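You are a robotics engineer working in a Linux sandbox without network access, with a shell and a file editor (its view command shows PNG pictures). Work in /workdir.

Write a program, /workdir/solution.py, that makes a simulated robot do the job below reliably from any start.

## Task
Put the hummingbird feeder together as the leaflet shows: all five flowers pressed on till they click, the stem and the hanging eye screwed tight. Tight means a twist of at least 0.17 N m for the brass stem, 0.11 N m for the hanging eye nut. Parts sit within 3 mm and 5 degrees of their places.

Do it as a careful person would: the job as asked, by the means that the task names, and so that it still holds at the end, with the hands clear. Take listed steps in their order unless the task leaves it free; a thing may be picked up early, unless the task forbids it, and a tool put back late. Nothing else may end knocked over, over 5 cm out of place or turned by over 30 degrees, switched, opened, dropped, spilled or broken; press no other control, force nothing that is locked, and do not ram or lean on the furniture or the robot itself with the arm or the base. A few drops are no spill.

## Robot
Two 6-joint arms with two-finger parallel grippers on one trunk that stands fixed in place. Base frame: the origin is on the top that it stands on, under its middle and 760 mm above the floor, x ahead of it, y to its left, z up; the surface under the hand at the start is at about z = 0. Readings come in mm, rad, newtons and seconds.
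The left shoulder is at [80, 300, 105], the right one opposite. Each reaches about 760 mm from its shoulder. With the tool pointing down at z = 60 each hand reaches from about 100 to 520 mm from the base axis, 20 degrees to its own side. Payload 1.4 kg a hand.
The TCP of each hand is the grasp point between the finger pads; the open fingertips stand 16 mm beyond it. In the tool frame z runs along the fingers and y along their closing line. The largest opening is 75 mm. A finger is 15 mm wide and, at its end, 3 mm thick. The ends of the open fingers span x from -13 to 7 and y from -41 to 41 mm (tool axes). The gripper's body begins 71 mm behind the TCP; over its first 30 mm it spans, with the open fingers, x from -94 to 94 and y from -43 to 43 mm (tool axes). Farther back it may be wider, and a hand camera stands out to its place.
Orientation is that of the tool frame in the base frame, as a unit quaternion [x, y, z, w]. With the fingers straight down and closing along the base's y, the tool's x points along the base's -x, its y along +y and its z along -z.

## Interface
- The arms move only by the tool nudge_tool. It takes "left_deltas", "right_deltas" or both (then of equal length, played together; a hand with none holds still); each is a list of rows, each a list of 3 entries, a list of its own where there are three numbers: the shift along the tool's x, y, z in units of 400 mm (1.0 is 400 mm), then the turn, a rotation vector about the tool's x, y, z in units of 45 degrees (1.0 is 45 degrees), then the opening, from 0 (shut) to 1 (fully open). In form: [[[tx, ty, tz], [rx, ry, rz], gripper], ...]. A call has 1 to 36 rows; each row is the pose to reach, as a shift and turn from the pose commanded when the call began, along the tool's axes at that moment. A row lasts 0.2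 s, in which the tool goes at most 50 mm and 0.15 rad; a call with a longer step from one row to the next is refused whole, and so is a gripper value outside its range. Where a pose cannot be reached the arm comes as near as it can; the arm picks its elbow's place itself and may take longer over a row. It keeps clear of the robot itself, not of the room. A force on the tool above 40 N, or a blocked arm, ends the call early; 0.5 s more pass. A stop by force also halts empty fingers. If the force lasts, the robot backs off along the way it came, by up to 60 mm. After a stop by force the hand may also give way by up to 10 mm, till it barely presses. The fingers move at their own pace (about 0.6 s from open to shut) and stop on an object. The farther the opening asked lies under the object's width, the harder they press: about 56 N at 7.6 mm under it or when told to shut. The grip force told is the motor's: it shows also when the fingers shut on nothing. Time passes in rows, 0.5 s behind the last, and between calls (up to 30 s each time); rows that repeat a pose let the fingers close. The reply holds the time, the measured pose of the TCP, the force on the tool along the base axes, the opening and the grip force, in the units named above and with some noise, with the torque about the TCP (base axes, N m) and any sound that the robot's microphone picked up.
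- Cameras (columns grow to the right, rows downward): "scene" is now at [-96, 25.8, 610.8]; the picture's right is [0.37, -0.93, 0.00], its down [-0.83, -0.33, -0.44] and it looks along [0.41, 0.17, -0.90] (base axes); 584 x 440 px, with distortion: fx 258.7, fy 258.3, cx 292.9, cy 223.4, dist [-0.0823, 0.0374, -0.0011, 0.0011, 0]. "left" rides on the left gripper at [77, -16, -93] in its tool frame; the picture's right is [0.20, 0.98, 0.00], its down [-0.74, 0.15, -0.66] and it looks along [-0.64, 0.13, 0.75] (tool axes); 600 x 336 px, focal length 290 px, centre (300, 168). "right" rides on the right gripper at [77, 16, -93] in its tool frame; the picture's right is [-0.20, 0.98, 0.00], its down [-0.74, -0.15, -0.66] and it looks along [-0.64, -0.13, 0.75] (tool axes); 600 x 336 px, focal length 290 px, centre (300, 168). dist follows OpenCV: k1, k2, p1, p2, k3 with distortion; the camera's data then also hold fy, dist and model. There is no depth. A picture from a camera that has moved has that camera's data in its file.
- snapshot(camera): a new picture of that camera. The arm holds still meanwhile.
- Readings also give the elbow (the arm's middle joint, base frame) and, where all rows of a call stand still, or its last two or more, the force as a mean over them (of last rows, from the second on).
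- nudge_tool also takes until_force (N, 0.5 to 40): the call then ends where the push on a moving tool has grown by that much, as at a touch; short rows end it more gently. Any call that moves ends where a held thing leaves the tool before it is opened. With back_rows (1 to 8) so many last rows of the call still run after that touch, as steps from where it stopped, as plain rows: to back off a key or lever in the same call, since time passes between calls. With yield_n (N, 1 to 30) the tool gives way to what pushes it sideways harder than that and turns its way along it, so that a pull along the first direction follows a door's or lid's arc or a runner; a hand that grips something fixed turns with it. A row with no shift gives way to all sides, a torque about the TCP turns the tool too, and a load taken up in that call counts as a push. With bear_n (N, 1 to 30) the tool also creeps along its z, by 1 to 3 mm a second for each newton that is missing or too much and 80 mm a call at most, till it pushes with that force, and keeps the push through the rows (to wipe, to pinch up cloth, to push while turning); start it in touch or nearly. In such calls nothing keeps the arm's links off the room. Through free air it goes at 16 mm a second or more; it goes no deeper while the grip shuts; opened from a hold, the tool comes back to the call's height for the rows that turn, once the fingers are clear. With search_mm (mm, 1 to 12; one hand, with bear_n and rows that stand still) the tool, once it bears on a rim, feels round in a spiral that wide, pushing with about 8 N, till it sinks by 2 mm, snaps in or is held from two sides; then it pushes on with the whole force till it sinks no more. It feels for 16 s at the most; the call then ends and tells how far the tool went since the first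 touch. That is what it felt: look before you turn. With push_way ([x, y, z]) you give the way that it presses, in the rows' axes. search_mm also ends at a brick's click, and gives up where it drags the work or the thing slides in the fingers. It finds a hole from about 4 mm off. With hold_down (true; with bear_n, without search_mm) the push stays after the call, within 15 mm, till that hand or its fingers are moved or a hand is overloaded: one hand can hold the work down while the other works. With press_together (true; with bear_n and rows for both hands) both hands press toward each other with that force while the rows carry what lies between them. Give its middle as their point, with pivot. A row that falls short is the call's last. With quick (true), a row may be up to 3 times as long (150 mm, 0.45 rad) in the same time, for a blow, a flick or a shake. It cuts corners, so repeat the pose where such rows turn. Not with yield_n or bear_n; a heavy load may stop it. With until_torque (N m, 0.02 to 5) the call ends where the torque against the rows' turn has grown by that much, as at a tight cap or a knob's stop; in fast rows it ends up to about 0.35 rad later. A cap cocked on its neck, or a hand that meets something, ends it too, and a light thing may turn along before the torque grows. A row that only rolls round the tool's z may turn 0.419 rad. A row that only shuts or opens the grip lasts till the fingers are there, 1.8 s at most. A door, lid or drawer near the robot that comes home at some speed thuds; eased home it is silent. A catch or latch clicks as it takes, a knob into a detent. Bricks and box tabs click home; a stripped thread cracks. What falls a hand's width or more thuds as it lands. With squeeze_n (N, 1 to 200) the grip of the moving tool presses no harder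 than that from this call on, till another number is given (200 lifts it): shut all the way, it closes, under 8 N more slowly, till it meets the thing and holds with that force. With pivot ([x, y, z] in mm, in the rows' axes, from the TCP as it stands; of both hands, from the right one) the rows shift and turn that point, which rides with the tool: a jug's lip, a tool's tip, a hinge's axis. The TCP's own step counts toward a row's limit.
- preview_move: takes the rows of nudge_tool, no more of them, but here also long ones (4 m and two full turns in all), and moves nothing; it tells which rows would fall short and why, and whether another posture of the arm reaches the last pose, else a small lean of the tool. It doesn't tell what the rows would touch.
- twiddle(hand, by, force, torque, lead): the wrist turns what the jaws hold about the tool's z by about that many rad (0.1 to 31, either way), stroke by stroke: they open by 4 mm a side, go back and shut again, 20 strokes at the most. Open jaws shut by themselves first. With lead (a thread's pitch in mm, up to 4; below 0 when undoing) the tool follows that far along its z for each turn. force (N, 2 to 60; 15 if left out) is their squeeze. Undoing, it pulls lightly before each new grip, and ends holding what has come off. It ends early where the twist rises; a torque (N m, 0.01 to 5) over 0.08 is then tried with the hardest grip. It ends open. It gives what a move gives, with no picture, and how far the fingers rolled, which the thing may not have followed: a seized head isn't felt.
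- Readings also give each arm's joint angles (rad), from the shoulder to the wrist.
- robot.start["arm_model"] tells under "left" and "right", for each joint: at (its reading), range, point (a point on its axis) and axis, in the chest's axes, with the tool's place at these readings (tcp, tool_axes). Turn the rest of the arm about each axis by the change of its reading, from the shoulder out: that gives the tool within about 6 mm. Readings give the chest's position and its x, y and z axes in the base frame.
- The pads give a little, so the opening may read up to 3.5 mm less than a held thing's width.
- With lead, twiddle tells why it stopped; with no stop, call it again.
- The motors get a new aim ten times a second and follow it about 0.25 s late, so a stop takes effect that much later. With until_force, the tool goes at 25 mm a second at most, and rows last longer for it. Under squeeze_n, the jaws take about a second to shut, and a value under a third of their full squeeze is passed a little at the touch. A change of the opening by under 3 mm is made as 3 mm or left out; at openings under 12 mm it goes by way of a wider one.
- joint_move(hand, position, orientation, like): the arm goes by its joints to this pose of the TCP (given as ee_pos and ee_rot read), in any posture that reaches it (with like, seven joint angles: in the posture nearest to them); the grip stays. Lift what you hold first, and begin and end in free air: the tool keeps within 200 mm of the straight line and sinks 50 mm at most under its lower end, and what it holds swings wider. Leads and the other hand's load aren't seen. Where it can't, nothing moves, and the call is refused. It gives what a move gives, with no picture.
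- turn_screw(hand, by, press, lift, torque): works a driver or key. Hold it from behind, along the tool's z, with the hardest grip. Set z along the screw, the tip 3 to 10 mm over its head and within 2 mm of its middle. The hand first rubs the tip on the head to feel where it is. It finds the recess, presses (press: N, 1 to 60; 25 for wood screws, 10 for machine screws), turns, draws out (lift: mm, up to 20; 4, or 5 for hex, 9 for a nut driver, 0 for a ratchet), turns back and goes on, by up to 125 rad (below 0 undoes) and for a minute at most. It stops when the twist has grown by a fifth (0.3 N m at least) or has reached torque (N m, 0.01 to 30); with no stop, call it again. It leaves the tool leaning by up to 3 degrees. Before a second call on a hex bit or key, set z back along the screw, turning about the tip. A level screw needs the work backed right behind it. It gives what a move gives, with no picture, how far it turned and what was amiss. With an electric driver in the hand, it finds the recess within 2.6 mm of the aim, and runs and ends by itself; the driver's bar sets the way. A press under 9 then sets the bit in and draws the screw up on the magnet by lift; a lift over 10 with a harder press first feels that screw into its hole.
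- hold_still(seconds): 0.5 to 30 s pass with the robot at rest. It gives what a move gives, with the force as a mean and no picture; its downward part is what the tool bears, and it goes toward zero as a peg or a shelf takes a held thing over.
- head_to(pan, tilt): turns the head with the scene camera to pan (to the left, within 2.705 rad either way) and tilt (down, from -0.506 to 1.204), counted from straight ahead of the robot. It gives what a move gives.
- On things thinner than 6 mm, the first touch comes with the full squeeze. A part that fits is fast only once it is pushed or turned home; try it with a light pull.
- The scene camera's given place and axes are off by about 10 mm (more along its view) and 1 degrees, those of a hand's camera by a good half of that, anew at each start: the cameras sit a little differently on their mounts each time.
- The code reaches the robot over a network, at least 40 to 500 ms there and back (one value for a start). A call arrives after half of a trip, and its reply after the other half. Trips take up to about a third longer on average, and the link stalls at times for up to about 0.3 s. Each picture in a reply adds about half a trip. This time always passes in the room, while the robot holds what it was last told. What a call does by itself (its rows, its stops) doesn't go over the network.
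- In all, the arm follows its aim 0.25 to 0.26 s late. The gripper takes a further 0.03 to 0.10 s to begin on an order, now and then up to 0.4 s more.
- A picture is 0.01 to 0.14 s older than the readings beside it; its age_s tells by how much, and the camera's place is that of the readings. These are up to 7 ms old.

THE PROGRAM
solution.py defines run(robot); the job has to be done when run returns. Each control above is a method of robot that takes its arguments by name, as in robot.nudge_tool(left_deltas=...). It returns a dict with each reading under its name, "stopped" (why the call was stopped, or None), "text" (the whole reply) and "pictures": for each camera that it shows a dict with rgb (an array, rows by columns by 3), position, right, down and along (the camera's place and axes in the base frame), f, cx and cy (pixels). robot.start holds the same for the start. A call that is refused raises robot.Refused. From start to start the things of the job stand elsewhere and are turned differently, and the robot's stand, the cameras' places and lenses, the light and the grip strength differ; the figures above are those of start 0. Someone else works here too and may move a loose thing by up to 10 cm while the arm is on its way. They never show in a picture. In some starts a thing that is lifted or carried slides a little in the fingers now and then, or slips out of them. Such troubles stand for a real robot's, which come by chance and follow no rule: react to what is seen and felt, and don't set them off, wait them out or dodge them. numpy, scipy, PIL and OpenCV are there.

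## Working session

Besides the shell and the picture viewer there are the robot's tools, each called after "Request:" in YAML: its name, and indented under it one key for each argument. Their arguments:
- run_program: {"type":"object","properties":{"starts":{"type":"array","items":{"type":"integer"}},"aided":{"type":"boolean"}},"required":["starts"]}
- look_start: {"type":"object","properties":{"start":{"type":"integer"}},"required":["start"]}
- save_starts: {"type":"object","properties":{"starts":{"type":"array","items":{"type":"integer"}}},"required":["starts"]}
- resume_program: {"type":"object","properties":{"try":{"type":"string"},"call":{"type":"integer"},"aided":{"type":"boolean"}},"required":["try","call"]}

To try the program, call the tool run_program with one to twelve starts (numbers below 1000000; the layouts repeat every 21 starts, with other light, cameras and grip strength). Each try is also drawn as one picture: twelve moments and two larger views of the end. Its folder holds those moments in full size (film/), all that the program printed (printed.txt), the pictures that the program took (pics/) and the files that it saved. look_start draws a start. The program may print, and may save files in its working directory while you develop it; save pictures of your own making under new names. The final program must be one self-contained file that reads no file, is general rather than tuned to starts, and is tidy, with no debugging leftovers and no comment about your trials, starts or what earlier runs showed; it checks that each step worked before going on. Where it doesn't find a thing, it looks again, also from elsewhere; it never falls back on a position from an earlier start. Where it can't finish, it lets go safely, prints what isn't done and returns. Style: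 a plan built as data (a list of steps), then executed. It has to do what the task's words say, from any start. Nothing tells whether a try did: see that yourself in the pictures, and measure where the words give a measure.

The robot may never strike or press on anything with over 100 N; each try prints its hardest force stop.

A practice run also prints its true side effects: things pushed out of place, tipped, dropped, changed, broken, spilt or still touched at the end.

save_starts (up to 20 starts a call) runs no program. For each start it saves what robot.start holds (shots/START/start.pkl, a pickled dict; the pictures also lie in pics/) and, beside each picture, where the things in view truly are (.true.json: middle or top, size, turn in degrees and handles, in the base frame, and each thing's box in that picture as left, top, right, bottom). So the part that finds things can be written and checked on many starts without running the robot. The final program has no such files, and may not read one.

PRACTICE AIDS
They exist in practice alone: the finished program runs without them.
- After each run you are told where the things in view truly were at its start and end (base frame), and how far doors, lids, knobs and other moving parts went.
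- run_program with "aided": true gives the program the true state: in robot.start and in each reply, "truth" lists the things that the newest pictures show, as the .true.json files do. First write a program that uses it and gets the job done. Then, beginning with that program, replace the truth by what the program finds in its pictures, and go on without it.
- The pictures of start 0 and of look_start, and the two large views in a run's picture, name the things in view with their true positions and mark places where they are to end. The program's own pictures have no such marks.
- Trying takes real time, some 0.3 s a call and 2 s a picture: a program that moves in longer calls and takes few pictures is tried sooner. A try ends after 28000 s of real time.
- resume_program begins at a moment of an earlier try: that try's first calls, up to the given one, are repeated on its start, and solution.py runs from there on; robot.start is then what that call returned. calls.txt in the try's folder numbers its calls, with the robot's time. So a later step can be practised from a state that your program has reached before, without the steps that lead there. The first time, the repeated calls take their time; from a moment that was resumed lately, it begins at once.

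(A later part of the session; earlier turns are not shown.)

```bash
cd /workdir; cat src/e_shapes.py src/f_find.py
```

```text
# ---------------------------------------------------------------- the parts' shapes

def lathe(*rings):
    """A convex turned piece from (height, radius) pairs."""
    return np.concatenate([circle(r, 72 if r > 40 else 24) + h * UP for h, r in rings])


def hoop(height, radius, wire):
    """An upright ring in the plane y = 0, as short convex pieces."""
    ball = np.r_[circle(wire, 8), circle(wire, 8)[:, [0, 2, 1]], circle(wire, 8)[:, [2, 0, 1]]]
    nodes = circle(radius, 12)[:, [0, 2, 1]] + height * UP
    return [np.r_[ball + a, ball + b] for a, b in zip(nodes, np.roll(nodes, 1, 0))]


@dataclass
class Shape:
    """Layers of one colour each, the foremost first, the angle at which it repeats, and its round marks."""
    layers: list
    period: float = 0.0
    marks: dict = field(default_factory=dict)

    def pieces(self, t=np.eye(4)):
        return [carry(t, piece) for _, pieces in self.layers for piece in pieces]


SHAPES = {
    "basin": Shape([("yellow", [lathe((38.6, 3.9), (68.5, 3.9), (69, 3.4))]),
                    ("red", [lathe((4.5, 11.85), (36.5, 11.85))])]),
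    "cover": Shape([("red", [lathe((0, 79.2), (8.1, 79.2), (11.5, 76.3)), lathe((11, 14.3), (30, 14.3))])],
                   72, {"dot": circle(SPIGOT_RING, 5) + SPIGOT_Z * UP}),
    "flower": Shape([("yellow", [lathe((0, 10.5), (14, 10.5))]
                      + [lathe((13.2, 6.75), (16.5, 6.75)) + p for p in circle(9.95, 6)])],
                    60, {"eye": EYE_Z * UP[None]}),
    "stem": Shape([("yellow", [lathe((0, 12.5), (14.2, 12.5), (19.6, 5.6)), lathe((19, 4.95), (52, 4.95)),
                               lathe((51.6, 4.95), (56.3, 11), (59.5, 11)),
                               lathe((59, 2.85), (97.3, 2.85), (97.6, 2.5))])]),
    "cup": Shape([("red", [lathe((0, 17.75), (6.1, 21.6), (7.5, 22.6), (24.2, 22.8)), lathe((20, 7.5), (27.5, 7.5))])]),
    "nut": Shape([("yellow", [lathe((0, 12.1), (11.1, 12.1), (16, 3))] + hoop(27, 11.1, 1.95))], 180),
}


# ---------------------------------------------------------------- fitting shapes to pictures

def outline(view, camera, shape, t, screens=()):
    """For each layer: its colour, the visible points of its outline and their inward normals."""
    front, layers = paint(screens, camera), []
    for colour, pieces in shape.layers:
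        pieces = [carry(t, piece) for piece in pieces]
        points, normals = [], []
        for piece in pieces:
            pixels = camera.project(piece)
            hull = cv2.convexHull(pixels.astype(np.float32), returnPoints=False)[:, 0]
            hull = np.r_[hull, hull[0]]
            sides = np.diff(pixels[hull], axis=0)
            length = np.r_[0, np.cumsum(np.linalg.norm(sides, axis=1))]
            at = np.arange(0.5, length[-1], max(2.0, length[-1] / 160))
            points.append(np.stack([np.interp(at, length, piece[hull, i]) for i in range(3)], 1))
            normals.append(unit(sides[np.searchsorted(length, at) - 1, ::-1]) * [-1, 1])
        points, normals = np.concatenate(points), np.concatenate(normals)
        pixels = camera.project(points)
        keep = ~covered(front, pixels + 2 * normals) & view.sees(pixels - normals) & view.sees(pixels + normals)
        front = paint(pieces, camera, front)
        keep &= ~covered(front, pixels - 2 * normals)
        layers.append((colour, points[keep], normals[keep]))
    return layers


def colour_edges(view, colour, pixels, normals, reach):
    """Where the colour sets in along each normal, and whether it does so clearly."""
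    t = np.arange(-reach - 3, reach + 3.01, 0.5)
    line = pixels[:, None] + normals[:, None] * t[None, :, None]
    rgb, tint = np.stack([sample(channel, line) for channel in view.channels], -1), sample(view.tint[colour], line)
    rise = tint[:, 7:-1] - tint[:, 1:-7]
    best = (np.linalg.norm(rgb[:, 5:-3] - rgb[:, 3:-5], axis=2) * np.clip(rise / 0.45, 0, 1) ** 2).argmax(1)
    i, k = np.arange(len(pixels)), np.clip(best, 2, rise.shape[1] - 3)
    around = rgb[i[:, None], k[:, None] + np.arange(9)]
    steps = np.einsum("ntc,nc->nt", np.diff(around, axis=1), unit(around[:, -1] - around[:, 0]))
    weight = np.maximum(steps, 0) ** 3 + 1e-9
    at = t[k] + weight @ np.arange(0.25, 4, 0.5) / weight.sum(1)
    return pixels + normals * at[:, None], (np.abs(best - k) < 2) & (rise[i, k] > 0.1) & (tint[i, k + 7] > 0.3)


def slide(views, shape, guess, reach, ways=np.eye(3)[:2], screens=()):
    """Shifts a shape to where its colours are most plainly inside its outline; gives that and a score."""
    steps = np.linspace(-reach, reach, 2 * int(min(reach / 1.3, 12)) + 1)
    grid = np.stack(np.meshgrid(steps, steps), -1).reshape(-1, 2) @ ways
    score = -1e-3 * np.linalg.norm(grid, axis=1)
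    for view in views:
        camera = view.camera()
        for colour, points, normals in outline(view, camera, shape, guess, screens):
            pixels = camera.project(points[::2] + grid[:, None])
            inner, outer = (nearest(view.tint[colour], pixels + gap * normals[::2]) for gap in (2, -2))
            score = score + (np.clip(inner - outer, -0.1, 0.3) - 0.1).sum(1)
    return shifted(guess, grid[score.argmax()]), score.max()


def sight_marks(view, shape, t, screens):
    """The shape's marks that are in sight, as (sort, index, pixel), and its turn that matches them."""
    camera, seen, turn = view.camera(), [], 0.0
    front = paint(screens, camera)
    for sort, marks in shape.marks.items() if lean_of(t) < 20 else ():
        z = carry(t, marks)[:, 2].mean()
        pixels = camera.project(dark_dots(view, z)[0] if sort == "dot" else flower_eyes(view, z))
        for pixel in pixels[~covered(front, pixels)]:
            eye, ray = carry(inverse(t), camera.position), camera.rays(pixel) @ t[:3, :3]
            place = eye + ray * (marks[0, 2] - eye[2]) / ray[2]
            if abs(np.linalg.norm(place[:2]) - np.linalg.norm(marks[0, :2])) < 4:
                seen.append((sort, place, pixel))
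    if seen and "dot" in shape.marks:
        phases = np.array([5 * bearing(place) for _, place, _ in seen])
        turn = wrap(phases[(np.abs(wrap(phases - phases[:, None])) < 25).sum(1).argmax()]) / 5
    gaps = [np.linalg.norm(shape.marks[sort] - spin(UP, -turn) @ place, axis=1) for sort, place, _ in seen]
    return [(sort, gap.argmin(), pixel) for (sort, _, pixel), gap in zip(seen, gaps) if gap.min() < 5], turn


@dataclass
class Fit:
    """A pose, the share of the outline that has an edge there, and the marks seen as (sort, index)."""
    pose: np.ndarray
    support: float = 0.0
    marks: tuple = ()


def fit(view, shape, t, spread, pivot=np.zeros(3), axes=np.eye(3), screens=()):
    """Moves a shape till its outline lies on the view's colour edges and its marks on those seen.

    The spread tells how far its pivot may be off along and about the axes (0: not at all).
    """
    spread, camera, marks = np.array(spread, float), view.camera(), []
    free, pivot = np.nonzero(spread)[0], carry(t, pivot)

    def placed(x):
        full = np.zeros(6)
        full[free] = x
        return shifted(turned(t, axes @ full[3:], 1, pivot), axes @ full[:3])

    def residuals(x):
        miss = camera.project(carry(placed(x), found[:, :3])) - found[:, 3:5]
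        return np.r_[(miss * found[:, 5:]).sum(1), x / spread[free]]

    x = np.zeros(len(free))
    for stage, reach in enumerate((4, 3, 2, 2)):
        if stage == 2:
            marks, turn = sight_marks(view, shape, placed(x), screens)
            t = t @ pose(spin(UP, turn))
        found, total = [], 0
        for colour, points, normals in outline(view, camera, shape, placed(x), screens):
            edges, good = colour_edges(view, colour, camera.project(points), normals, reach)
            found.append(np.c_[carry(inverse(placed(x)), points), edges, normals][good])
            total += len(points)
        count = sum(map(len, found))
        if count < 12:
            return Fit(t)
        found = np.concatenate(found + [[np.r_[shape.marks[sort][index], pixel, way] for way in np.eye(2)] * 12
                                        for sort, index, pixel in marks])
        x, r = solve(residuals, x, 0.3 * reach, 5)
    return Fit(placed(x), (np.abs(r[:count]) < 1.2).sum() / total, tuple(mark[:2] for mark in marks))


# ---------------------------------------------------------------- finding the parts

@dataclass
class Kind:
    """A part: the colour, height and radius of its bulk, the leans it can rest at, and how it is held."""
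    count: int
    colour: str
    core: float
    radius: float
    leans: tuple
    grip: float
    width: float
    squeeze: float


KINDS = {
    "basin": Kind(1, "red", core=14, radius=11.5, leans=(0,), grip=27, width=23.4, squeeze=30),
    "cover": Kind(1, "red", core=8, radius=79, leans=(0,), grip=22, width=28.6, squeeze=30),
    "flower": Kind(5, "yellow", core=10, radius=13, leans=(0, 66, 180), grip=15.3, width=31, squeeze=30),
    "stem": Kind(1, "yellow", core=8, radius=11, leans=(0, 92), grip=57.5, width=21, squeeze=200),
    "cup": Kind(1, "red", core=14, radius=20, leans=(0, 90, 180), grip=19, width=44.8, squeeze=15),
    "nut": Kind(1, "yellow", core=7, radius=11, leans=(0, 90), grip=9, width=22.8, squeeze=30),
}
ZONE = np.stack(np.meshgrid(np.arange(70, 500, 2.0), np.arange(-260, 560, 2.0), [0.0], indexing="ij"), -1)[:, :, 0]
PLAIN = 0.5


@dataclass(eq=False)
class Thing:
    kind: str
    pose: np.ndarray
    fast: bool = False

    def points(self):
        return carry(self.pose, cloud(self.kind))

    def grip(self):
        return carry(self.pose, KINDS[self.kind].grip * UP)

    def core(self):
        return carry(self.pose, KINDS[self.kind].core * UP)


def lying(t):
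    return 20 < lean_of(t) < 160


def faces(piece):
    return np.unique(ConvexHull(piece).equations.round(4), axis=0)


def outside(planes, points):
    """How far points lie outside a convex piece, at least."""
    return (points @ planes[:, :3].T + planes[:, 3]).max(-1)


@lru_cache
def cloud(kind):
    """Points that fill a part."""
    points = [circle(74, 96) + 28 * UP] if kind == "basin" else []
    for piece in SHAPES[kind].pieces():
        steps = [np.linspace(a, b, int((b - a) / 5) + 3) for a, b in zip(piece.min(0), piece.max(0))]
        grid = np.stack(np.meshgrid(*steps), -1).reshape(-1, 3)
        points += [piece, grid[outside(faces(piece), grid) < 0.01]]
    return np.concatenate(points)


def foot(kind, t):
    """The height of a part's lowest point."""
    return carry(t, cloud(kind))[:, 2].min()


@lru_cache
def rests(kind, lean):
    """The poses in which a part rests on the table with this lean, its core over the origin."""
    period, poses = SHAPES[kind].period, []
    for roll in np.arange(4) * period / 4 if period else [0]:
        t = pose(spin([0, 1, 0], lean) @ spin(UP, roll))
        t = shifted(t, -Thing(kind, t).core() * [1, 1, 0] - foot(kind, t) * UP)
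        poses += [pose(spin(UP, turn)) @ t for turn in (range(0, 360, 5) if 0 < lean < 180 else [0])]
    return np.array(poses)


def lumps(views, colour, z):
    """Middles and radii of the places at height z that have the colour from wherever they are seen."""
    cells, hits, misses = ZONE + z * UP, 0, 0
    for view in views:
        camera = view.camera()
        pixels = camera.project(cells)
        seen = view.sees(pixels) & (np.linalg.norm(cells - camera.position, axis=-1) < 480)
        hits = hits + (seen & covered(view.solid[colour], pixels))
        misses = misses + (seen & ~covered(view.solid["red"] | view.solid["yellow"], pixels))
    depth = blur(2 * ndi.distance_transform_edt(ndi.binary_fill_holes((hits >= 2) & (hits > 1.4 * misses))), 0.8)
    peaks = (depth == ndi.maximum_filter(depth, 13)) & (depth > 3)
    return list(zip(cells[peaks], depth[peaks]))


def facing(views, point, count=4):
    """The nearest views that show a point."""
    showing = [v for v in views if v.sees(v.camera().project(point + circle(12, 6))).all()]
    return sorted(showing, key=lambda v: np.linalg.norm(v.camera().position - point))[:count]


def guesses(views, kind, place):
    """For each way to rest, the pose near a place that best matches the views, with its score."""
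    points = cloud(kind)[::max(1, len(cloud(kind)) // 150)]
    for lean in KINDS[kind].leans:
        poses = pose(position=place) @ rests(kind, lean)
        spots = points @ poses[:, :3, :3].transpose(0, 2, 1) + poses[:, None, :3, 3]
        tint = sum(nearest(v.tint[KINDS[kind].colour], v.camera().project(spots)) for v in views)
        t, score = slide(views, SHAPES[kind], poses[tint.sum(1).argmax()], 8 + KINDS[kind].radius / 6)
        yield score, kind, t


def refine(view, kind, t, reach):
    """Fits a part that rests at a known height, within a reach of where it is thought to be."""
    shape = SHAPES[kind]
    t, _ = slide([view], shape, t, reach)
    spread = [5, 5, 0, 0, 0, 20 if shape.period or lying(t) else 0]
    return fit(view, shape, t, spread, KINDS[kind].core * UP)


def locate(views, kind, t):
    """Fits a part in each view and takes its place from where the lines of sight meet."""
    fits = sorted(((refine(view, kind, t, 4), view) for view in views), key=lambda pair: -pair[0].support)
    best, matrix, vector = fits[0][0], np.zeros((3, 3)), np.zeros(3)
    for found, view in fits:
        core = Thing(kind, found.pose).core()
        sight = core - view.camera().position
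        weight = found.support ** 4 / (sight @ sight) * (1.001 * np.eye(3) - np.outer(unit(sight), unit(sight)))
        matrix, vector = matrix + weight, vector + weight @ core
    if not fits[1][0].support:
        return Fit(t)
    t = shifted(best.pose, np.linalg.solve(matrix, vector) - Thing(kind, best.pose).core())
    return Fit(t, (best.support + fits[1][0].support) / 2)


def find(views, wanted, known=(), floors=(2,)):
    """Parts that rest at about one of the floors' heights, at most as many of each kind as wanted."""
    fits = []
    for colour, floor in product(("red", "yellow"), floors):
        for middle, radius in lumps(views, colour, floor + 11):
            near = facing(views, middle)
            kinds = [k for k in wanted if wanted[k] and KINDS[k].colour == colour and 0.3 < radius / KINDS[k].radius < 2]
            found = [g for k in kinds if len(near) > 1 for g in guesses(near, k, middle - 11 * UP) if g[0] > 0]
            for _, kind, t in sorted(found, key=lambda g: -g[0])[:3]:
                fits.append((kind, locate(near, kind, t), floor))
    things = []
    for kind, found, floor in sorted(fits, key=lambda f: 0.1 * (lean_of(f[1].pose) > 160) - f[1].support):
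        thing, height = Thing(kind, found.pose), foot(kind, found.pose)
        apart = all(np.linalg.norm(t.points() - thing.core(), axis=1).min() > 7 for t in [*known, *things])
        if found.support > PLAIN and apart and -8 < height - floor < 16 and sum(t.kind == kind for t in things) < wanted[kind]:
            if abs(height - 2) < 6:
                thing.pose = shifted(thing.pose, (TRAY_FLOOR * (height > 0 and kind != "cover") - height) * UP)
            things.append(thing)
    return things
```

```bash
cd /workdir; cat src/g_motion.py
```

```text
# ---------------------------------------------------------------- moving among the parts

BODY = np.array([[x, y, z] for x in (-94, 94) for y in (-45, 45) for z in (-71, -180)])
TRAY_RIM, MARGIN, BITE, SLACK = 16.0, 14.0, 6.0, 14.0
SHOULDER = np.eye(6)[1]
LIFTS = (0, 0.05, 0.1, 0.17, 0.26, 0.38, 0.5)
LEVERS = np.array([380, 380, 330, 300, 300, 280])
CLEAR_PIXEL = np.array([300.0, 90.0])


def holding(point, azimuth, tilt):
    """The tool pose with a point between the pads, near their ends."""
    r = hand_rotation(azimuth, tilt)
    return pose(r, point - (TIP - BITE) * r[:, 2])


def azimuth_of(tool):
    return bearing(tool[:3, 1]) - 90


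def paced(corners):
    """Postures along a path through joint space that sets out and arrives slowly."""
    length, marks = np.r_[0, np.cumsum(np.abs(np.diff(corners, axis=0) * LEVERS).max(1) + 1e-6)], [0]
    while marks[-1] < length[-1]:
        marks.append(marks[-1] + min(36, 8 + 0.7 * marks[-1], 4 + 0.4 * (length[-1] - marks[-1])))
    return list(np.stack([np.interp(marks[1:], length, column) for column in np.transpose(corners)], 1))


class Gauge:
    """Tells how much room the hand and its load have at a tool pose."""

    def __init__(self, things, width, load=None):
        pieces = hand_pieces(width) + [BODY] + ([load.points()] if load else [])
        self.hulls, self.corners = [faces(piece) for piece in pieces], np.concatenate(pieces)
        self.points = np.concatenate([np.zeros((0, 3))] + [thing.points() for thing in things])

    def gap(self, tool):
        local = carry(inverse(tool), self.points)
        local = local[np.linalg.norm(local, axis=1) < 220]
        return min(outside(planes, local).min(initial=100) for planes in self.hulls)

    def room(self, tool, floor):
        return min(self.gap(tool), carry(tool, self.corners)[:, 2].min() - floor)

    def fits(self, tool, gap):
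        """Whether the fingers are clear of the table, the body of the tray's rim, and all of the things."""
        tips = carry(tool, self.corners[:8])[:, 2].min()
        return tips > 0 and carry(tool, BODY)[:, 2].min() > TRAY_RIM + 3 and self.gap(tool) > gap


class Bench:
    """The arm among the things it knows of. The held part's pose is in the tool frame."""

    def __init__(self, robot):
        self.arm = Arm(robot)
        self.loose, self.feeder, self.held = [], [], None

    def gauge(self):
        width = KINDS[self.held.kind].width if self.held else max(self.arm.width(), self.arm.opening)
        return Gauge(self.loose + self.feeder, width, self.held)

    def reaches(self, *tools, leeway=0.07):
        return all(q is not None and self.arm.leeway(q) > leeway for q in map(self.arm.joints_for, tools))

    def travel(self, goal, floor=TRAY_RIM, settle=False):
        """Goes to a pose or a posture, lifting the arm at the shoulder as far as the things need it."""
        start, end = self.arm.aim, goal if goal.ndim == 1 else self.arm.joints_for(goal)
        if end is None:
            raise Trouble("a pose is out of reach")
        gauge = self.gauge()

        def clear(a, b, need):
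            return all(gauge.room(self.arm.pose_at(q), floor) > need for q in paced([a, b])[::-1])

        def lifted(q):
            need = min(MARGIN, gauge.room(self.arm.pose_at(q), floor)) - 3
            return [(lift, q - lift * SHOULDER) for lift in LIFTS if clear(q, q - lift * SHOULDER, need)]

        for (_, up), (_, over) in sorted(product(lifted(start), lifted(end)), key=lambda p: p[0][0] + p[1][0]):
            if clear(over, up, MARGIN) and clear(over, over, MARGIN):
                self.arm.follow(paced([start, up, over, end]), settle=settle)
                return
        raise Trouble("there is no free way")

    def rise(self, height):
        """Goes straight up by so much, or as far as the arm can."""
        here = self.arm.pose_at(self.arm.aim)
        for share in (1, 0.8, 0.6, 0.4, 0.2):
            postures = self.arm.track([shifted(here, share * height * UP)], 9)
            if postures:
                self.arm.follow(postures)
                return

    def look_at(self, point, azimuth, tilt, distance):
        """Takes a picture of a point from the free pose that is nearest to the wanted one."""
        self.arm.opening = FULL_OPENING
        gauge = self.gauge()
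        changes = product((0, 25, 50, 80), (0, 20, -20, 45, -45, 75, -75, 110, -110), (0, 10, -10, 20, 32))
        for farther, turn, more in sorted(changes, key=lambda c: 0.6 * c[0] + abs(c[1]) + 2 * abs(c[2])):
            r = hand_rotation(azimuth + turn, tilt + more)
            camera = Camera(pose(r), self.arm.error)
            tool = pose(r, point - camera.position - (distance + farther) * unit(camera.rays(CLEAR_PIXEL)))
            if gauge.room(tool, TRAY_RIM) > MARGIN + 2 and np.linalg.norm(tool[:2, 3]) > 150 and self.reaches(tool):
                self.travel(tool)
                return self.arm.look()
        raise Trouble("there is no free view")

    def grasps(self, thing, tilts):
        """Tool poses at which the open hand fits round a loose part, the handiest first."""
        point, period = thing.grip(), SHAPES[thing.kind].period
        gauge = Gauge([t for t in self.loose + self.feeder if t is not thing], KINDS[thing.kind].width + SLACK)
        if lying(thing.pose):
            options = [(0, bearing(thing.pose[:3, 2]) + turn) for turn in (0, 180)]
        else:
            options = [(80 * bool(period and turn % period), bearing(thing.pose[:3, 0]) + turn) for turn in range(0, 360, 12)]
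        options.sort(key=lambda o: o[0] + abs(wrap(o[1] - self.arm.outward(point))))
        for gap, tilt, (_, azimuth) in product((5, 1.5), tilts, options):
            tool = holding(point, azimuth, tilt)
            above = shifted(tool, self.headroom(thing, tool) * UP)
            if gauge.fits(tool, gap) and gauge.fits(shifted(tool, 15 * UP), gap) and self.reaches(tool, above):
                yield tool

    def headroom(self, thing, tool):
        """How far the hand has to rise for its fingertips to pass over a thing."""
        return thing.points()[:, 2].max() + TIP + 8 - tool[2, 3]

    def close_on(self, thing):
        kind = KINDS[thing.kind]
        if not -4 < self.arm.grip(0, squeeze_n=kind.squeeze) - kind.width < 4:
            raise Trouble(f"the fingers did not get the {thing.kind}")

    def pick(self, thing, tool):
        """Takes a last look at a loose part, grips it with the tool's pose corrected, and lifts it."""
        kind, planned = KINDS[thing.kind], thing.grip()
        view = self.look_at(thing.points().mean(0), azimuth_of(tool), 10, 170)
        found = refine(view, thing.kind, thing.pose, 14)
        if found.support < PLAIN:
            raise Trouble(f"the {thing.kind} is not where it was")
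        thing.pose = found.pose
        tool = shifted(tool, thing.grip() - planned)
        self.arm.opening = kind.width + SLACK
        self.travel(shifted(tool, self.headroom(thing, tool) * UP))
        self.arm.move(shifted(tool, 8 * UP), step=9)
        self.arm.move(tool, step=4)
        if self.arm.where()[2, 3] > tool[2, 3] + 3:
            raise Trouble(f"the fingers do not get down beside the {thing.kind}")
        self.close_on(thing)
        hold = Thing(thing.kind, inverse(self.arm.where()) @ thing.pose)
        square = unit(hold.pose[:3, 2] * [1, 0, 1])
        hold.pose = turned(hold.pose, np.cross(hold.pose[:3, 2], square), np.degrees(1), hold.grip())
        self.held = Thing(thing.kind, shifted(hold.pose, -hold.grip() * [0, 1, 0]))
        self.loose.remove(thing)
        self.rise(32)

    def sight_held(self, view):
        """Measures how the part sits in the fingers."""
        tool, shape = view.tool(), SHAPES[self.held.kind]
        t, _ = slide([view], shape, tool @ self.held.pose, 7, view.camera().pose[:3, :2].T)
        across = unit(np.cross(tool[:3, 1], t[:3, 2]))
        axes = np.array([across, np.cross(t[:3, 2], across), t[:3, 2]]).T
        found = fit(view, shape, t, [2, 1, 2, 0.3, 1.5, 15 * bool(shape.period)], KINDS[self.held.kind].grip * UP, axes)
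        if found.support < 0.35:
            raise Trouble(f"the {self.held.kind} is not seen in the fingers")
        self.held.pose = inverse(tool) @ found.pose

    def carrying(self, place, azimuth, lean=0.0):
        """The tool pose that has the held part upright, or leaning, with its foot at a place."""
        tool = pose(hand_rotation(azimuth, 0))
        tool = righted(tool @ self.held.pose, lean) @ tool
        return shifted(tool, place - (tool @ self.held.pose)[:3, 3])

    def let_go(self, thing):
        """Opens the fingers round a thing and rises clear of it."""
        self.arm.press(0)
        self.arm.grip(KINDS[thing.kind].width + SLACK)
        self.held = None
        self.rise(self.headroom(thing, self.arm.where()))
```

```bash
cd /workdir; cat src/h_job.py
```

```text
# ---------------------------------------------------------------- the job

# Where the hand looks from: the TCP, the azimuth, the tilt and the lean.
SURVEY = [((230, 320, 150), -60, 20, 10), ((290, 430, 150), -80, -10, 10), ((260, 380, 150), 80, 5, -20),
          ((260, 410, 150), 150, -10, 0), ((290, 370, 150), 90, 20, -20), ((340, 220, 150), 70, -5, -10),
          ((270, 120, 150), 20, -5, -10), ((270, -50, 160), 30, 5, -20), ((190, -100, 160), -70, 20, 0),
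          ((230, 30, 150), -60, 10, 0), ((230, 180, 150), -70, 0, 10), ((310, 160, 150), -130, -10, 10),
          ((250, -40, 150), -110, 20, 0), ((250, -60, 150), -140, 5, 10)]
TALLEST_LOOSE = 104.0
WORK_SPOTS = np.array([[190, -25, 0], [185, -50, 0], [180, -75, 0], [175, -100, 0]], float)
COVER_FOOT, COVER_TOP, FLOWER_FOOT = 28.0, 39.5, 40.0
SPIGOTS = circle(SPIGOT_RING, 5)
STUD, ROD_END = lathe((58, 3.7), (69, 3.7)), lathe((145, 2.8), (155.6, 2.8))
HOVER = 6.0
DITHER = ((0, 0), (0, 0), (1.6, 0), (-1.6, 0), (0, 1.6), (0, -1.6), (3, 0), (-3, 0))
UPRIGHT_ENOUGH = {"stem": (0, 7), "nut": (0, 12, 20, 28), "flower": (0, 10, 18), "cup": (0, 15, 25, 32)}


class Job(Bench):
    """Builds the feeder. Its list of things begins with the basin and grows by one with each step."""

    def __init__(self, robot):
        super().__init__(robot)
        self.calibrated, self.surveys, self.spare = False, 0, []

    # Finding things

    def tour(self, floor):
        """Pictures of the whole table, from other places each time, keeping above the floor's height."""
        shift = 22 * heading(137 * self.surveys) * bool(self.surveys)
        self.surveys += 1
        self.arm.opening, views = FULL_OPENING, []
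        gauge = self.gauge()
        for position, *angles in SURVEY:
            q = self.arm.joints_for(pose(hand_rotation(*angles), position + shift))
            raised = [] if q is None else [q - lift * SHOULDER for lift in LIFTS]
            q = next((q for q in raised if gauge.room(self.arm.pose_at(q), floor) > MARGIN), None)
            if q is not None:
                self.travel(q, floor, settle=not self.calibrated)
                views.append(self.arm.look())
        return views

    def survey(self, kind):
        """Finds the feeder and the loose parts anew, till one of this kind is among them."""
        floor, views = max([TALLEST_LOOSE] + [t.points()[:, 2].max() for t in self.feeder]), []
        for _ in range(3):
            views += self.tour(floor)
            self.calibrated = self.calibrated or calibrate(self.arm, views) >= 12
            if not self.calibrated or self.feeder and not self.find_feeder(views):
                continue
            wanted = {name: k.count - sum(t.kind == name for t in self.feeder) for name, k in KINDS.items()}
            things = find(views, wanted, self.feeder, (2, COVER_TOP)[:1 + (len(self.feeder) > 1)])
            self.loose, floor = [t for t in things if not self.on_spigot(t)], TALLEST_LOOSE
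            if kind is None or any(t.kind == kind for t in self.loose):
                return
        raise Trouble(f"the {kind or 'feeder'} is not found")

    def find_feeder(self, views):
        base = self.feeder[:2][-1]
        for found in find(views, {base.kind: 1}, floors=(base.pose[2, 3],)):
            self.shift_feeder(pose(position=(found.pose - base.pose)[:3, 3] * [1, 1, 0]))
            return any(self.sight_feeder(view, COVER_TOP * UP) for view in facing(views, found.core()))
        return False

    def on_spigot(self, thing):
        x, y, z = carry(inverse(self.feeder[0].pose), thing.pose[:3, 3]) if self.feeder else np.zeros(3)
        return abs(np.hypot(x, y) - SPIGOT_RING) < 5 and abs(z - FLOWER_FOOT) < 6 and not lying(thing.pose)

    def shift_feeder(self, motion):
        for thing in self.feeder:
            thing.pose = motion @ thing.pose

    def feeder_shape(self):
        if len(self.feeder) == 1:
            return SHAPES["basin"]
        stub = {"cover": STUD, "flower": STUD, "cup": ROD_END}.get(self.feeder[-1].kind)
        layers = [] if stub is None else [("yellow", [stub])]
        for colour, things in groupby(self.feeder[:0:-1], lambda t: KINDS[t.kind].colour):
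            layers.append((colour, [p for t in things for p in SHAPES[t.kind].pieces(inverse(self.feeder[0].pose) @ t.pose)]))
        return Shape(layers, 72, {"dot": SPIGOTS + (COVER_FOOT + SPIGOT_Z) * UP, "eye": SPIGOTS + (FLOWER_FOOT + EYE_Z) * UP})

    def taken(self):
        """The numbers of the spigots that have a flower."""
        places = [carry(inverse(self.feeder[0].pose), t.pose[:3, 3]) for t in self.feeder if t.kind == "flower"]
        return {round(bearing(place) / 72) % 5 for place in places}

    def sight_feeder(self, view, point):
        """Measures where a point of the feeder is as seen from here. Tells whether the feeder was seen."""
        shape, before = self.feeder_shape(), self.feeder[0].pose
        screens = SHAPES[self.held.kind].pieces(view.tool() @ self.held.pose) if self.held else []
        t, _ = slide([view], shape, shifted(before, -before[2, 3] * UP), 14, screens=screens)
        spread = [3, 3, 3, 0.15, 0.15, 5] if shape.period else [3, 3, 0, 0, 0, 0]
        found = fit(view, shape, t, spread, point, screens=screens)
        if found.support < 0.4:
            return False
        upright = righted(found.pose) @ found.pose
        upright = shifted(upright, carry(found.pose, point) - carry(upright, point))
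        taken = self.taken()
        turn = max(range(5), key=lambda k: sum(((i + k) % 5 in taken) == (sort == "eye") for sort, i in found.marks))
        self.shift_feeder(upright @ pose(spin(UP, -72 * turn)) @ inverse(before))
        return True

    def inspect(self):
        """Looks whether the newest part of the feeder is in its place."""
        thing = self.feeder[-1]
        middle = thing.points().mean(0)
        for turn in (0, 50, -50):
            view = self.look_at(middle, self.arm.outward(middle) + turn, 12, 180)
            if self.sight_feeder(view, carry(inverse(self.feeder[0].pose), middle)):
                found = fit(view, SHAPES[thing.kind], thing.pose, [1, 1, 0, 0, 0, 20 * bool(SHAPES[thing.kind].period)])
                if found.support > 0.4 and np.linalg.norm((found.pose - thing.pose)[:3, 3]) < 3:
                    return
        raise Trouble(f"the {thing.kind} is not seen in its place")

    # Fetching and putting down

    def places(self, lean, spots, turns):
        """Tool poses that bring the held part down at a free spot with this lean."""
        gauge = Gauge(self.loose + self.feeder, KINDS[self.held.kind].width + SLACK, self.held)
        for turn, spot in product(turns, spots):
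            tool = self.carrying(spot, self.arm.outward(spot) + turn, lean)
            tool = shifted(tool, (spot[2] - foot(self.held.kind, tool @ self.held.pose)) * UP)
            if gauge.fits(tool, 8) and self.reaches(tool, shifted(tool, 30 * UP)):
                yield tool

    def put_down(self, lean, spots, turns=(0, 30, -30, 60, -60, 85, -85, 105, -105)):
        """Sets the held part down at the first spot that will do, and gives it as it should then rest."""
        tool = next(self.places(lean, spots, turns), None)
        if tool is None:
            raise Trouble(f"there is no place to put the {self.held.kind}")
        self.travel(shifted(tool, 30 * UP))
        self.arm.move(shifted(tool, 6 * UP), step=6)
        self.arm.move(tool, step=2)
        t = tool @ self.held.pose
        thing = Thing(self.held.kind, t if lean > 45 else righted(t) @ t)
        thing.pose = shifted(thing.pose, (foot(thing.kind, t) - foot(thing.kind, thing.pose)) * UP)
        self.let_go(thing)
        return thing

    def upending(self, thing):
        """A grasp of a lying part and the least lean at which it can then be put down, or None."""
        grasps = list(self.grasps(thing, (0, 12, -12, 20, -20, 26, -26, 31, -31, 35, -35)))
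        self.loose.remove(thing)
        try:
            for lean, tool in product(UPRIGHT_ENOUGH[thing.kind], grasps):
                self.held = Thing(thing.kind, inverse(tool) @ thing.pose)
                if next(self.places(lean + 2, self.spare, range(-105, 106, 15)), None) is not None:
                    return tool, lean
            return None
        finally:
            self.loose, self.held = self.loose + [thing], None

    def stand_up(self, thing):
        """Stands a lying part on the table, or first lays it across the arm where that can be done."""
        tool, lean = self.upending(thing) or (next(self.grasps(thing, (0, 12, 24)), None), lean_of(thing.pose))
        if tool is None:
            raise Trouble(f"the {thing.kind} lies where the hand cannot take it")
        self.pick(thing, tool)
        self.sight_held(self.arm.look())
        turns = (90, -90, 70, -70) if lean > 45 else sorted(range(-105, 106, 15), key=abs)
        lean = next((a for a in lean + np.arange(7) if next(self.places(a, self.spare, turns), None) is not None), lean)
        self.loose.append(self.put_down(lean, self.spare, turns))

    def fetch(self, kind, tilts):
        """Takes a part of this kind upright into the hand."""
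        for _ in range(4):
            things = sorted((t for t in self.loose if t.kind == kind), key=lambda t: round(lean_of(t.pose) / 20))
            if not things:
                raise Trouble(f"no {kind} is in sight")
            for thing in things:
                tool = next(self.grasps(thing, tilts), None) if lean_of(thing.pose) < 20 else None
                if tool is not None:
                    self.pick(thing, tool)
                    if kind == "cover":
                        self.spare = thing.pose[:3, 3] * [1, 1, 0] + np.r_[[[0, 0, 0]], circle(55, 6)]
                    return
            self.stand_up(things[-1])
        raise Trouble(f"the {kind} does not stay upright")

    # Setting parts on

    def seat(self, step, height):
        """The point of the feeder, in its own frame, where the step's part goes."""
        if step.kind != "flower":
            return height * UP
        return SPIGOTS[min(set(range(5)) - self.taken())] + height * UP

    def over(self, step, height, azimuth):
        return self.carrying(carry(self.feeder[0].pose, self.seat(step, height)), azimuth)

    def sight_both(self, step):
        view = self.arm.look()
        self.sight_held(view)
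        if not self.sight_feeder(view, self.seat(step, step.entry)):
            raise Trouble("the feeder is not where it was")

    def align(self, step, azimuth):
        """Brings the held part just over its seat, measuring both in the same pictures."""
        for _ in range(4):
            self.sight_both(step)
            goal = self.over(step, step.entry + HOVER, azimuth)
            if np.linalg.norm((goal - self.arm.where())[:3, 3]) < 3:
                return
            self.arm.move(shifted(goal, max(self.arm.where()[2, 3] - goal[2, 3], 0) * UP), goal, step=8, settle=True)

    def align_cover(self, step, azimuth):
        """The cover hides the basin, so the two are measured side by side."""
        goal = self.over(step, step.entry + 2 * HOVER, azimuth)
        sides = [shifted(goal, 115 * heading(azimuth + turn)) for turn in (90, -90)]
        self.travel(next((side for side in sides if self.reaches(side)), goal), settle=True)
        self.sight_both(step)
        self.arm.move(self.over(step, step.entry + 2 * HOVER, azimuth), step=20)
        self.arm.move(self.over(step, step.entry + HOVER, azimuth), step=4, settle=True)
        self.sight_held(self.arm.look())

    def height(self):
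        """The height of the held part's foot on the feeder."""
        return (self.arm.where() @ self.held.pose)[2, 3] - self.feeder[0].pose[2, 3]

    def lower(self, step, azimuth, offset):
        """Lowers the held part gently and tells whether it went on, down to where it should rest."""
        start = self.arm.home_in(shifted(self.over(step, step.entry + 2, azimuth), offset))
        depth = step.entry - step.rest
        self.arm.move(shifted(start, -(2 + min(depth, 6)) * UP), step=1.5)
        self.arm.press(3)
        if self.height() > step.entry - 2.2:
            return False
        self.arm.move(shifted(start, -(2 + depth) * UP), step=3, push=3)
        return self.height() < step.rest + 2.5

    def set_on(self, step):
        """Fetches the step's part and leaves it, still held, loosely on its seat."""
        axis = self.feeder[0].pose[:3, 3]
        outward = self.arm.outward(axis)
        top = max(step.entry + HOVER, max(t.points()[:, 2].max() for t in self.feeder) - axis[2] + HOVER)
        point = axis + (top + KINDS[step.kind].grip + 5) * UP
        self.fetch(step.kind, [t for t in (12, 18, 25, 30) if self.reaches(holding(point, outward + 30, t))] or [30])
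        turns = (50, 40, 30, 15) if step.pitch else ()
        azimuth = outward + next((a for a in turns if self.reaches(self.over(step, top + 3, outward + a))), 0)
        if step.kind != "cover":
            self.travel(self.over(step, top, azimuth), settle=True)
        for offset in DITHER:
            (self.align_cover if step.kind == "cover" else self.align)(step, azimuth)
            if self.lower(step, azimuth, spin(UP, azimuth) @ [*offset, 0]):
                break
            self.arm.move(self.over(step, step.entry + HOVER, azimuth), step=4)
            self.arm.follow([self.arm.aim], settle=True)
        else:
            raise Trouble(f"the {step.kind} does not go on")
        yaw = pose(spin(UP, bearing((self.arm.where() @ self.held.pose)[:3, 0])))
        if step.kind == "cover":
            self.feeder[0].pose = shifted(yaw, self.feeder[0].pose[:3, 3])
        self.feeder.append(Thing(step.kind, shifted(yaw, carry(self.feeder[0].pose, self.seat(step, step.seat)))))
        self.held = None

    def take_hold(self, thing, azimuth, tilt):
        """Comes down on a part of the feeder and grips it."""
        self.look_for_feeder(thing)
        tool = holding(thing.grip(), azimuth, tilt)
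        self.arm.opening = KINDS[thing.kind].width + SLACK
        above = next((a for a in (shifted(tool, s * self.headroom(thing, tool) * UP) for s in (1, 0.7, 0.4)) if self.reaches(a)), tool)
        self.travel(above)
        self.arm.move(tool, step=5)
        self.close_on(thing)

    def look_for_feeder(self, thing):
        view = self.look_at(thing.core(), self.arm.outward(thing.core()), 12, 180)
        if not self.sight_feeder(view, carry(inverse(self.feeder[0].pose), thing.core())):
            raise Trouble("the feeder is not where it was")

    # The ways to make a part fast

    def stand_basin(self, step):
        """Brings the basin to where the arm has room to work on the feeder's top."""
        self.fetch("basin", (25, 30, 20))
        spots = sorted(WORK_SPOTS, key=lambda s: any(np.linalg.norm((t.core() - s)[:2]) < 145 for t in self.loose))
        basin = self.put_down(0, spots)
        self.feeder.append(basin)

    def rest(self, thing, step):
        """Parts that only lie on their seats need nothing more."""

    def clip(self, thing, step):
        """Presses harder and harder till the part clicks."""
        heard = self.arm.clicks
        for newtons in range(8, 34, 4):
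            self.arm.press(newtons)
            if self.arm.clicks > heard:
                return
        raise Trouble(f"the {thing.kind} does not click")

    def screw(self, thing, step):
        """Turns a part down stroke by stroke till the twist rises, then tightens it."""
        axis, total, limit = thing.grip(), 0.0, 0.12
        tilt = round(lean_of(self.arm.where() @ pose(spin([1, 0, 0], 180))))
        outward = self.arm.outward(axis)
        ends = [next(outward + sense * a for a in range(120, -1, -5) if not a or self.reaches(holding(axis + 3 * UP, outward + sense * a, tilt), leeway=0.1)) for sense in (1, -1)]
        needed = 360 * (step.rest - step.seat) / step.pitch
        while total < 1.6 * needed:
            tool = self.arm.pose_at(self.arm.aim)
            sweep = (azimuth_of(tool) - ends[1] + 20) % 360 - 20
            self.arm.press(5 if total < 300 else 10)
            stopped = self.arm.move(*self.arc(tool, sweep, axis), push=self.arm.push, until_torque=limit)
            total += (azimuth_of(tool) - azimuth_of(self.arm.where()) + 20) % 360 - 20
            self.regrip(thing, holding(axis, ends[0], tilt))
            if stopped:
                if self.tighten(thing, step):
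                    return
                limit += 0.04
        raise Trouble(f"the {thing.kind} does not get tight")

    def arc(self, tool, sweep, axis):
        return [turned(tool, UP, -a, axis) for a in np.linspace(0, sweep, int(abs(sweep) / 20) + 2)[1:]]

    def regrip(self, thing, tool):
        """Opens, turns back about the part and grips it again."""
        self.arm.press(0)
        self.arm.grip(KINDS[thing.kind].width + SLACK)
        back = (azimuth_of(tool) - azimuth_of(self.arm.where()) + 20) % 360 - 20
        self.arm.move(*self.arc(tool, back, thing.grip())[::-1], tool)
        self.close_on(thing)

    def tighten(self, thing, step):
        """Turns on by small steps with the hardest grip, holding the feeder down, till the twist is there."""
        self.arm.grip(0, squeeze_n=200)
        self.arm.press(14)
        tool = self.arm.pose_at(self.arm.aim)
        for angle in range(3, 46, 3):
            self.arm.move(turned(tool, UP, -angle, thing.grip()), push=14)
            if self.arm.twist() >= step.twist:
                self.arm.move(turned(tool, UP, 4 - angle, thing.grip()), push=14)
                return True
        return False

    # Running the plan

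    def do(self, step, number):
        """Does what is left of a step, which puts the feeder's part of that number on."""
        gripped = len(self.feeder) == number and number > 0
        if len(self.feeder) == number:
            (self.set_on if number else self.stand_basin)(step)
        thing = self.feeder[number]
        if not thing.fast:
            if step.finish is not Job.rest and not gripped:
                self.take_hold(thing, self.arm.outward(thing.grip()), 15)
                gripped = True
            step.finish(self, thing, step)
            thing.fast = True
        if gripped:
            self.let_go(thing)
        self.inspect()

    def free_hand(self):
        """Puts down what the hand still holds, or opens it, and rises."""
        self.arm.press(0)
        if self.held and self.arm.width() > KINDS[self.held.kind].width - 6:
            self.rise(45)
            self.loose.append(self.put_down(0, self.spare if len(self.spare) else WORK_SPOTS))
        self.held = None
        self.arm.grip(self.arm.width() + SLACK)
        self.rise(50)


@dataclass
class Step:
    """A part and how it is made fast. Heights are those of its foot on the feeder: where it meets
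    its seat, where it rests loosely and where it ends. Twists are in N m and allow for the reading's error."""
    text: str
    kind: str
    finish: object
    entry: float = 0.0
    rest: float = 0.0
    seat: float = 0.0
    pitch: float = 0.0
    twist: float = 0.0


PLAN = [
    Step("stand the basin within reach", "basin", Job.rest),
    Step("lay the cover on the basin", "cover", Job.rest, entry=69, rest=COVER_FOOT, seat=COVER_FOOT),
    *[Step(f"press flower {n} on till it clicks", "flower", Job.clip, entry=48.5, rest=41, seat=FLOWER_FOOT)
      for n in range(1, 6)],
    Step("screw the brass stem tight", "stem", Job.screw, entry=69, rest=65, seat=58, pitch=1.25, twist=0.40),
    Step("slide the ant moat cup onto the stem", "cup", Job.rest, entry=156, rest=117.5, seat=117.5),
    Step("screw the hanging eye tight", "nut", Job.screw, entry=156, rest=152, seat=145, pitch=1.0, twist=0.32),
]
TRIES = 5


def attempt(job, step, number):
    """Tries a step several times, each time after a trouble from a fresh look at the table."""
    for count in range(TRIES):
        try:
            if count or not job.calibrated:
                job.free_hand()
                job.survey(step.kind if len(job.feeder) == number else None)
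            job.do(step, number)
            return True
        except (Trouble, job.arm.robot.Refused) as trouble:
            print(f"Trouble while trying to {step.text}: {trouble}")
    return False


def run(robot):
    job = Job(robot)
    for number, step in enumerate(PLAN):
        if not attempt(job, step, number):
            print("Not done: " + "; ".join(later.text for later in PLAN[number:]))
            try:
                job.free_hand()
            except (Trouble, robot.Refused):
                job.arm.grip(FULL_OPENING)
            return
    print("The feeder is put together.")
```

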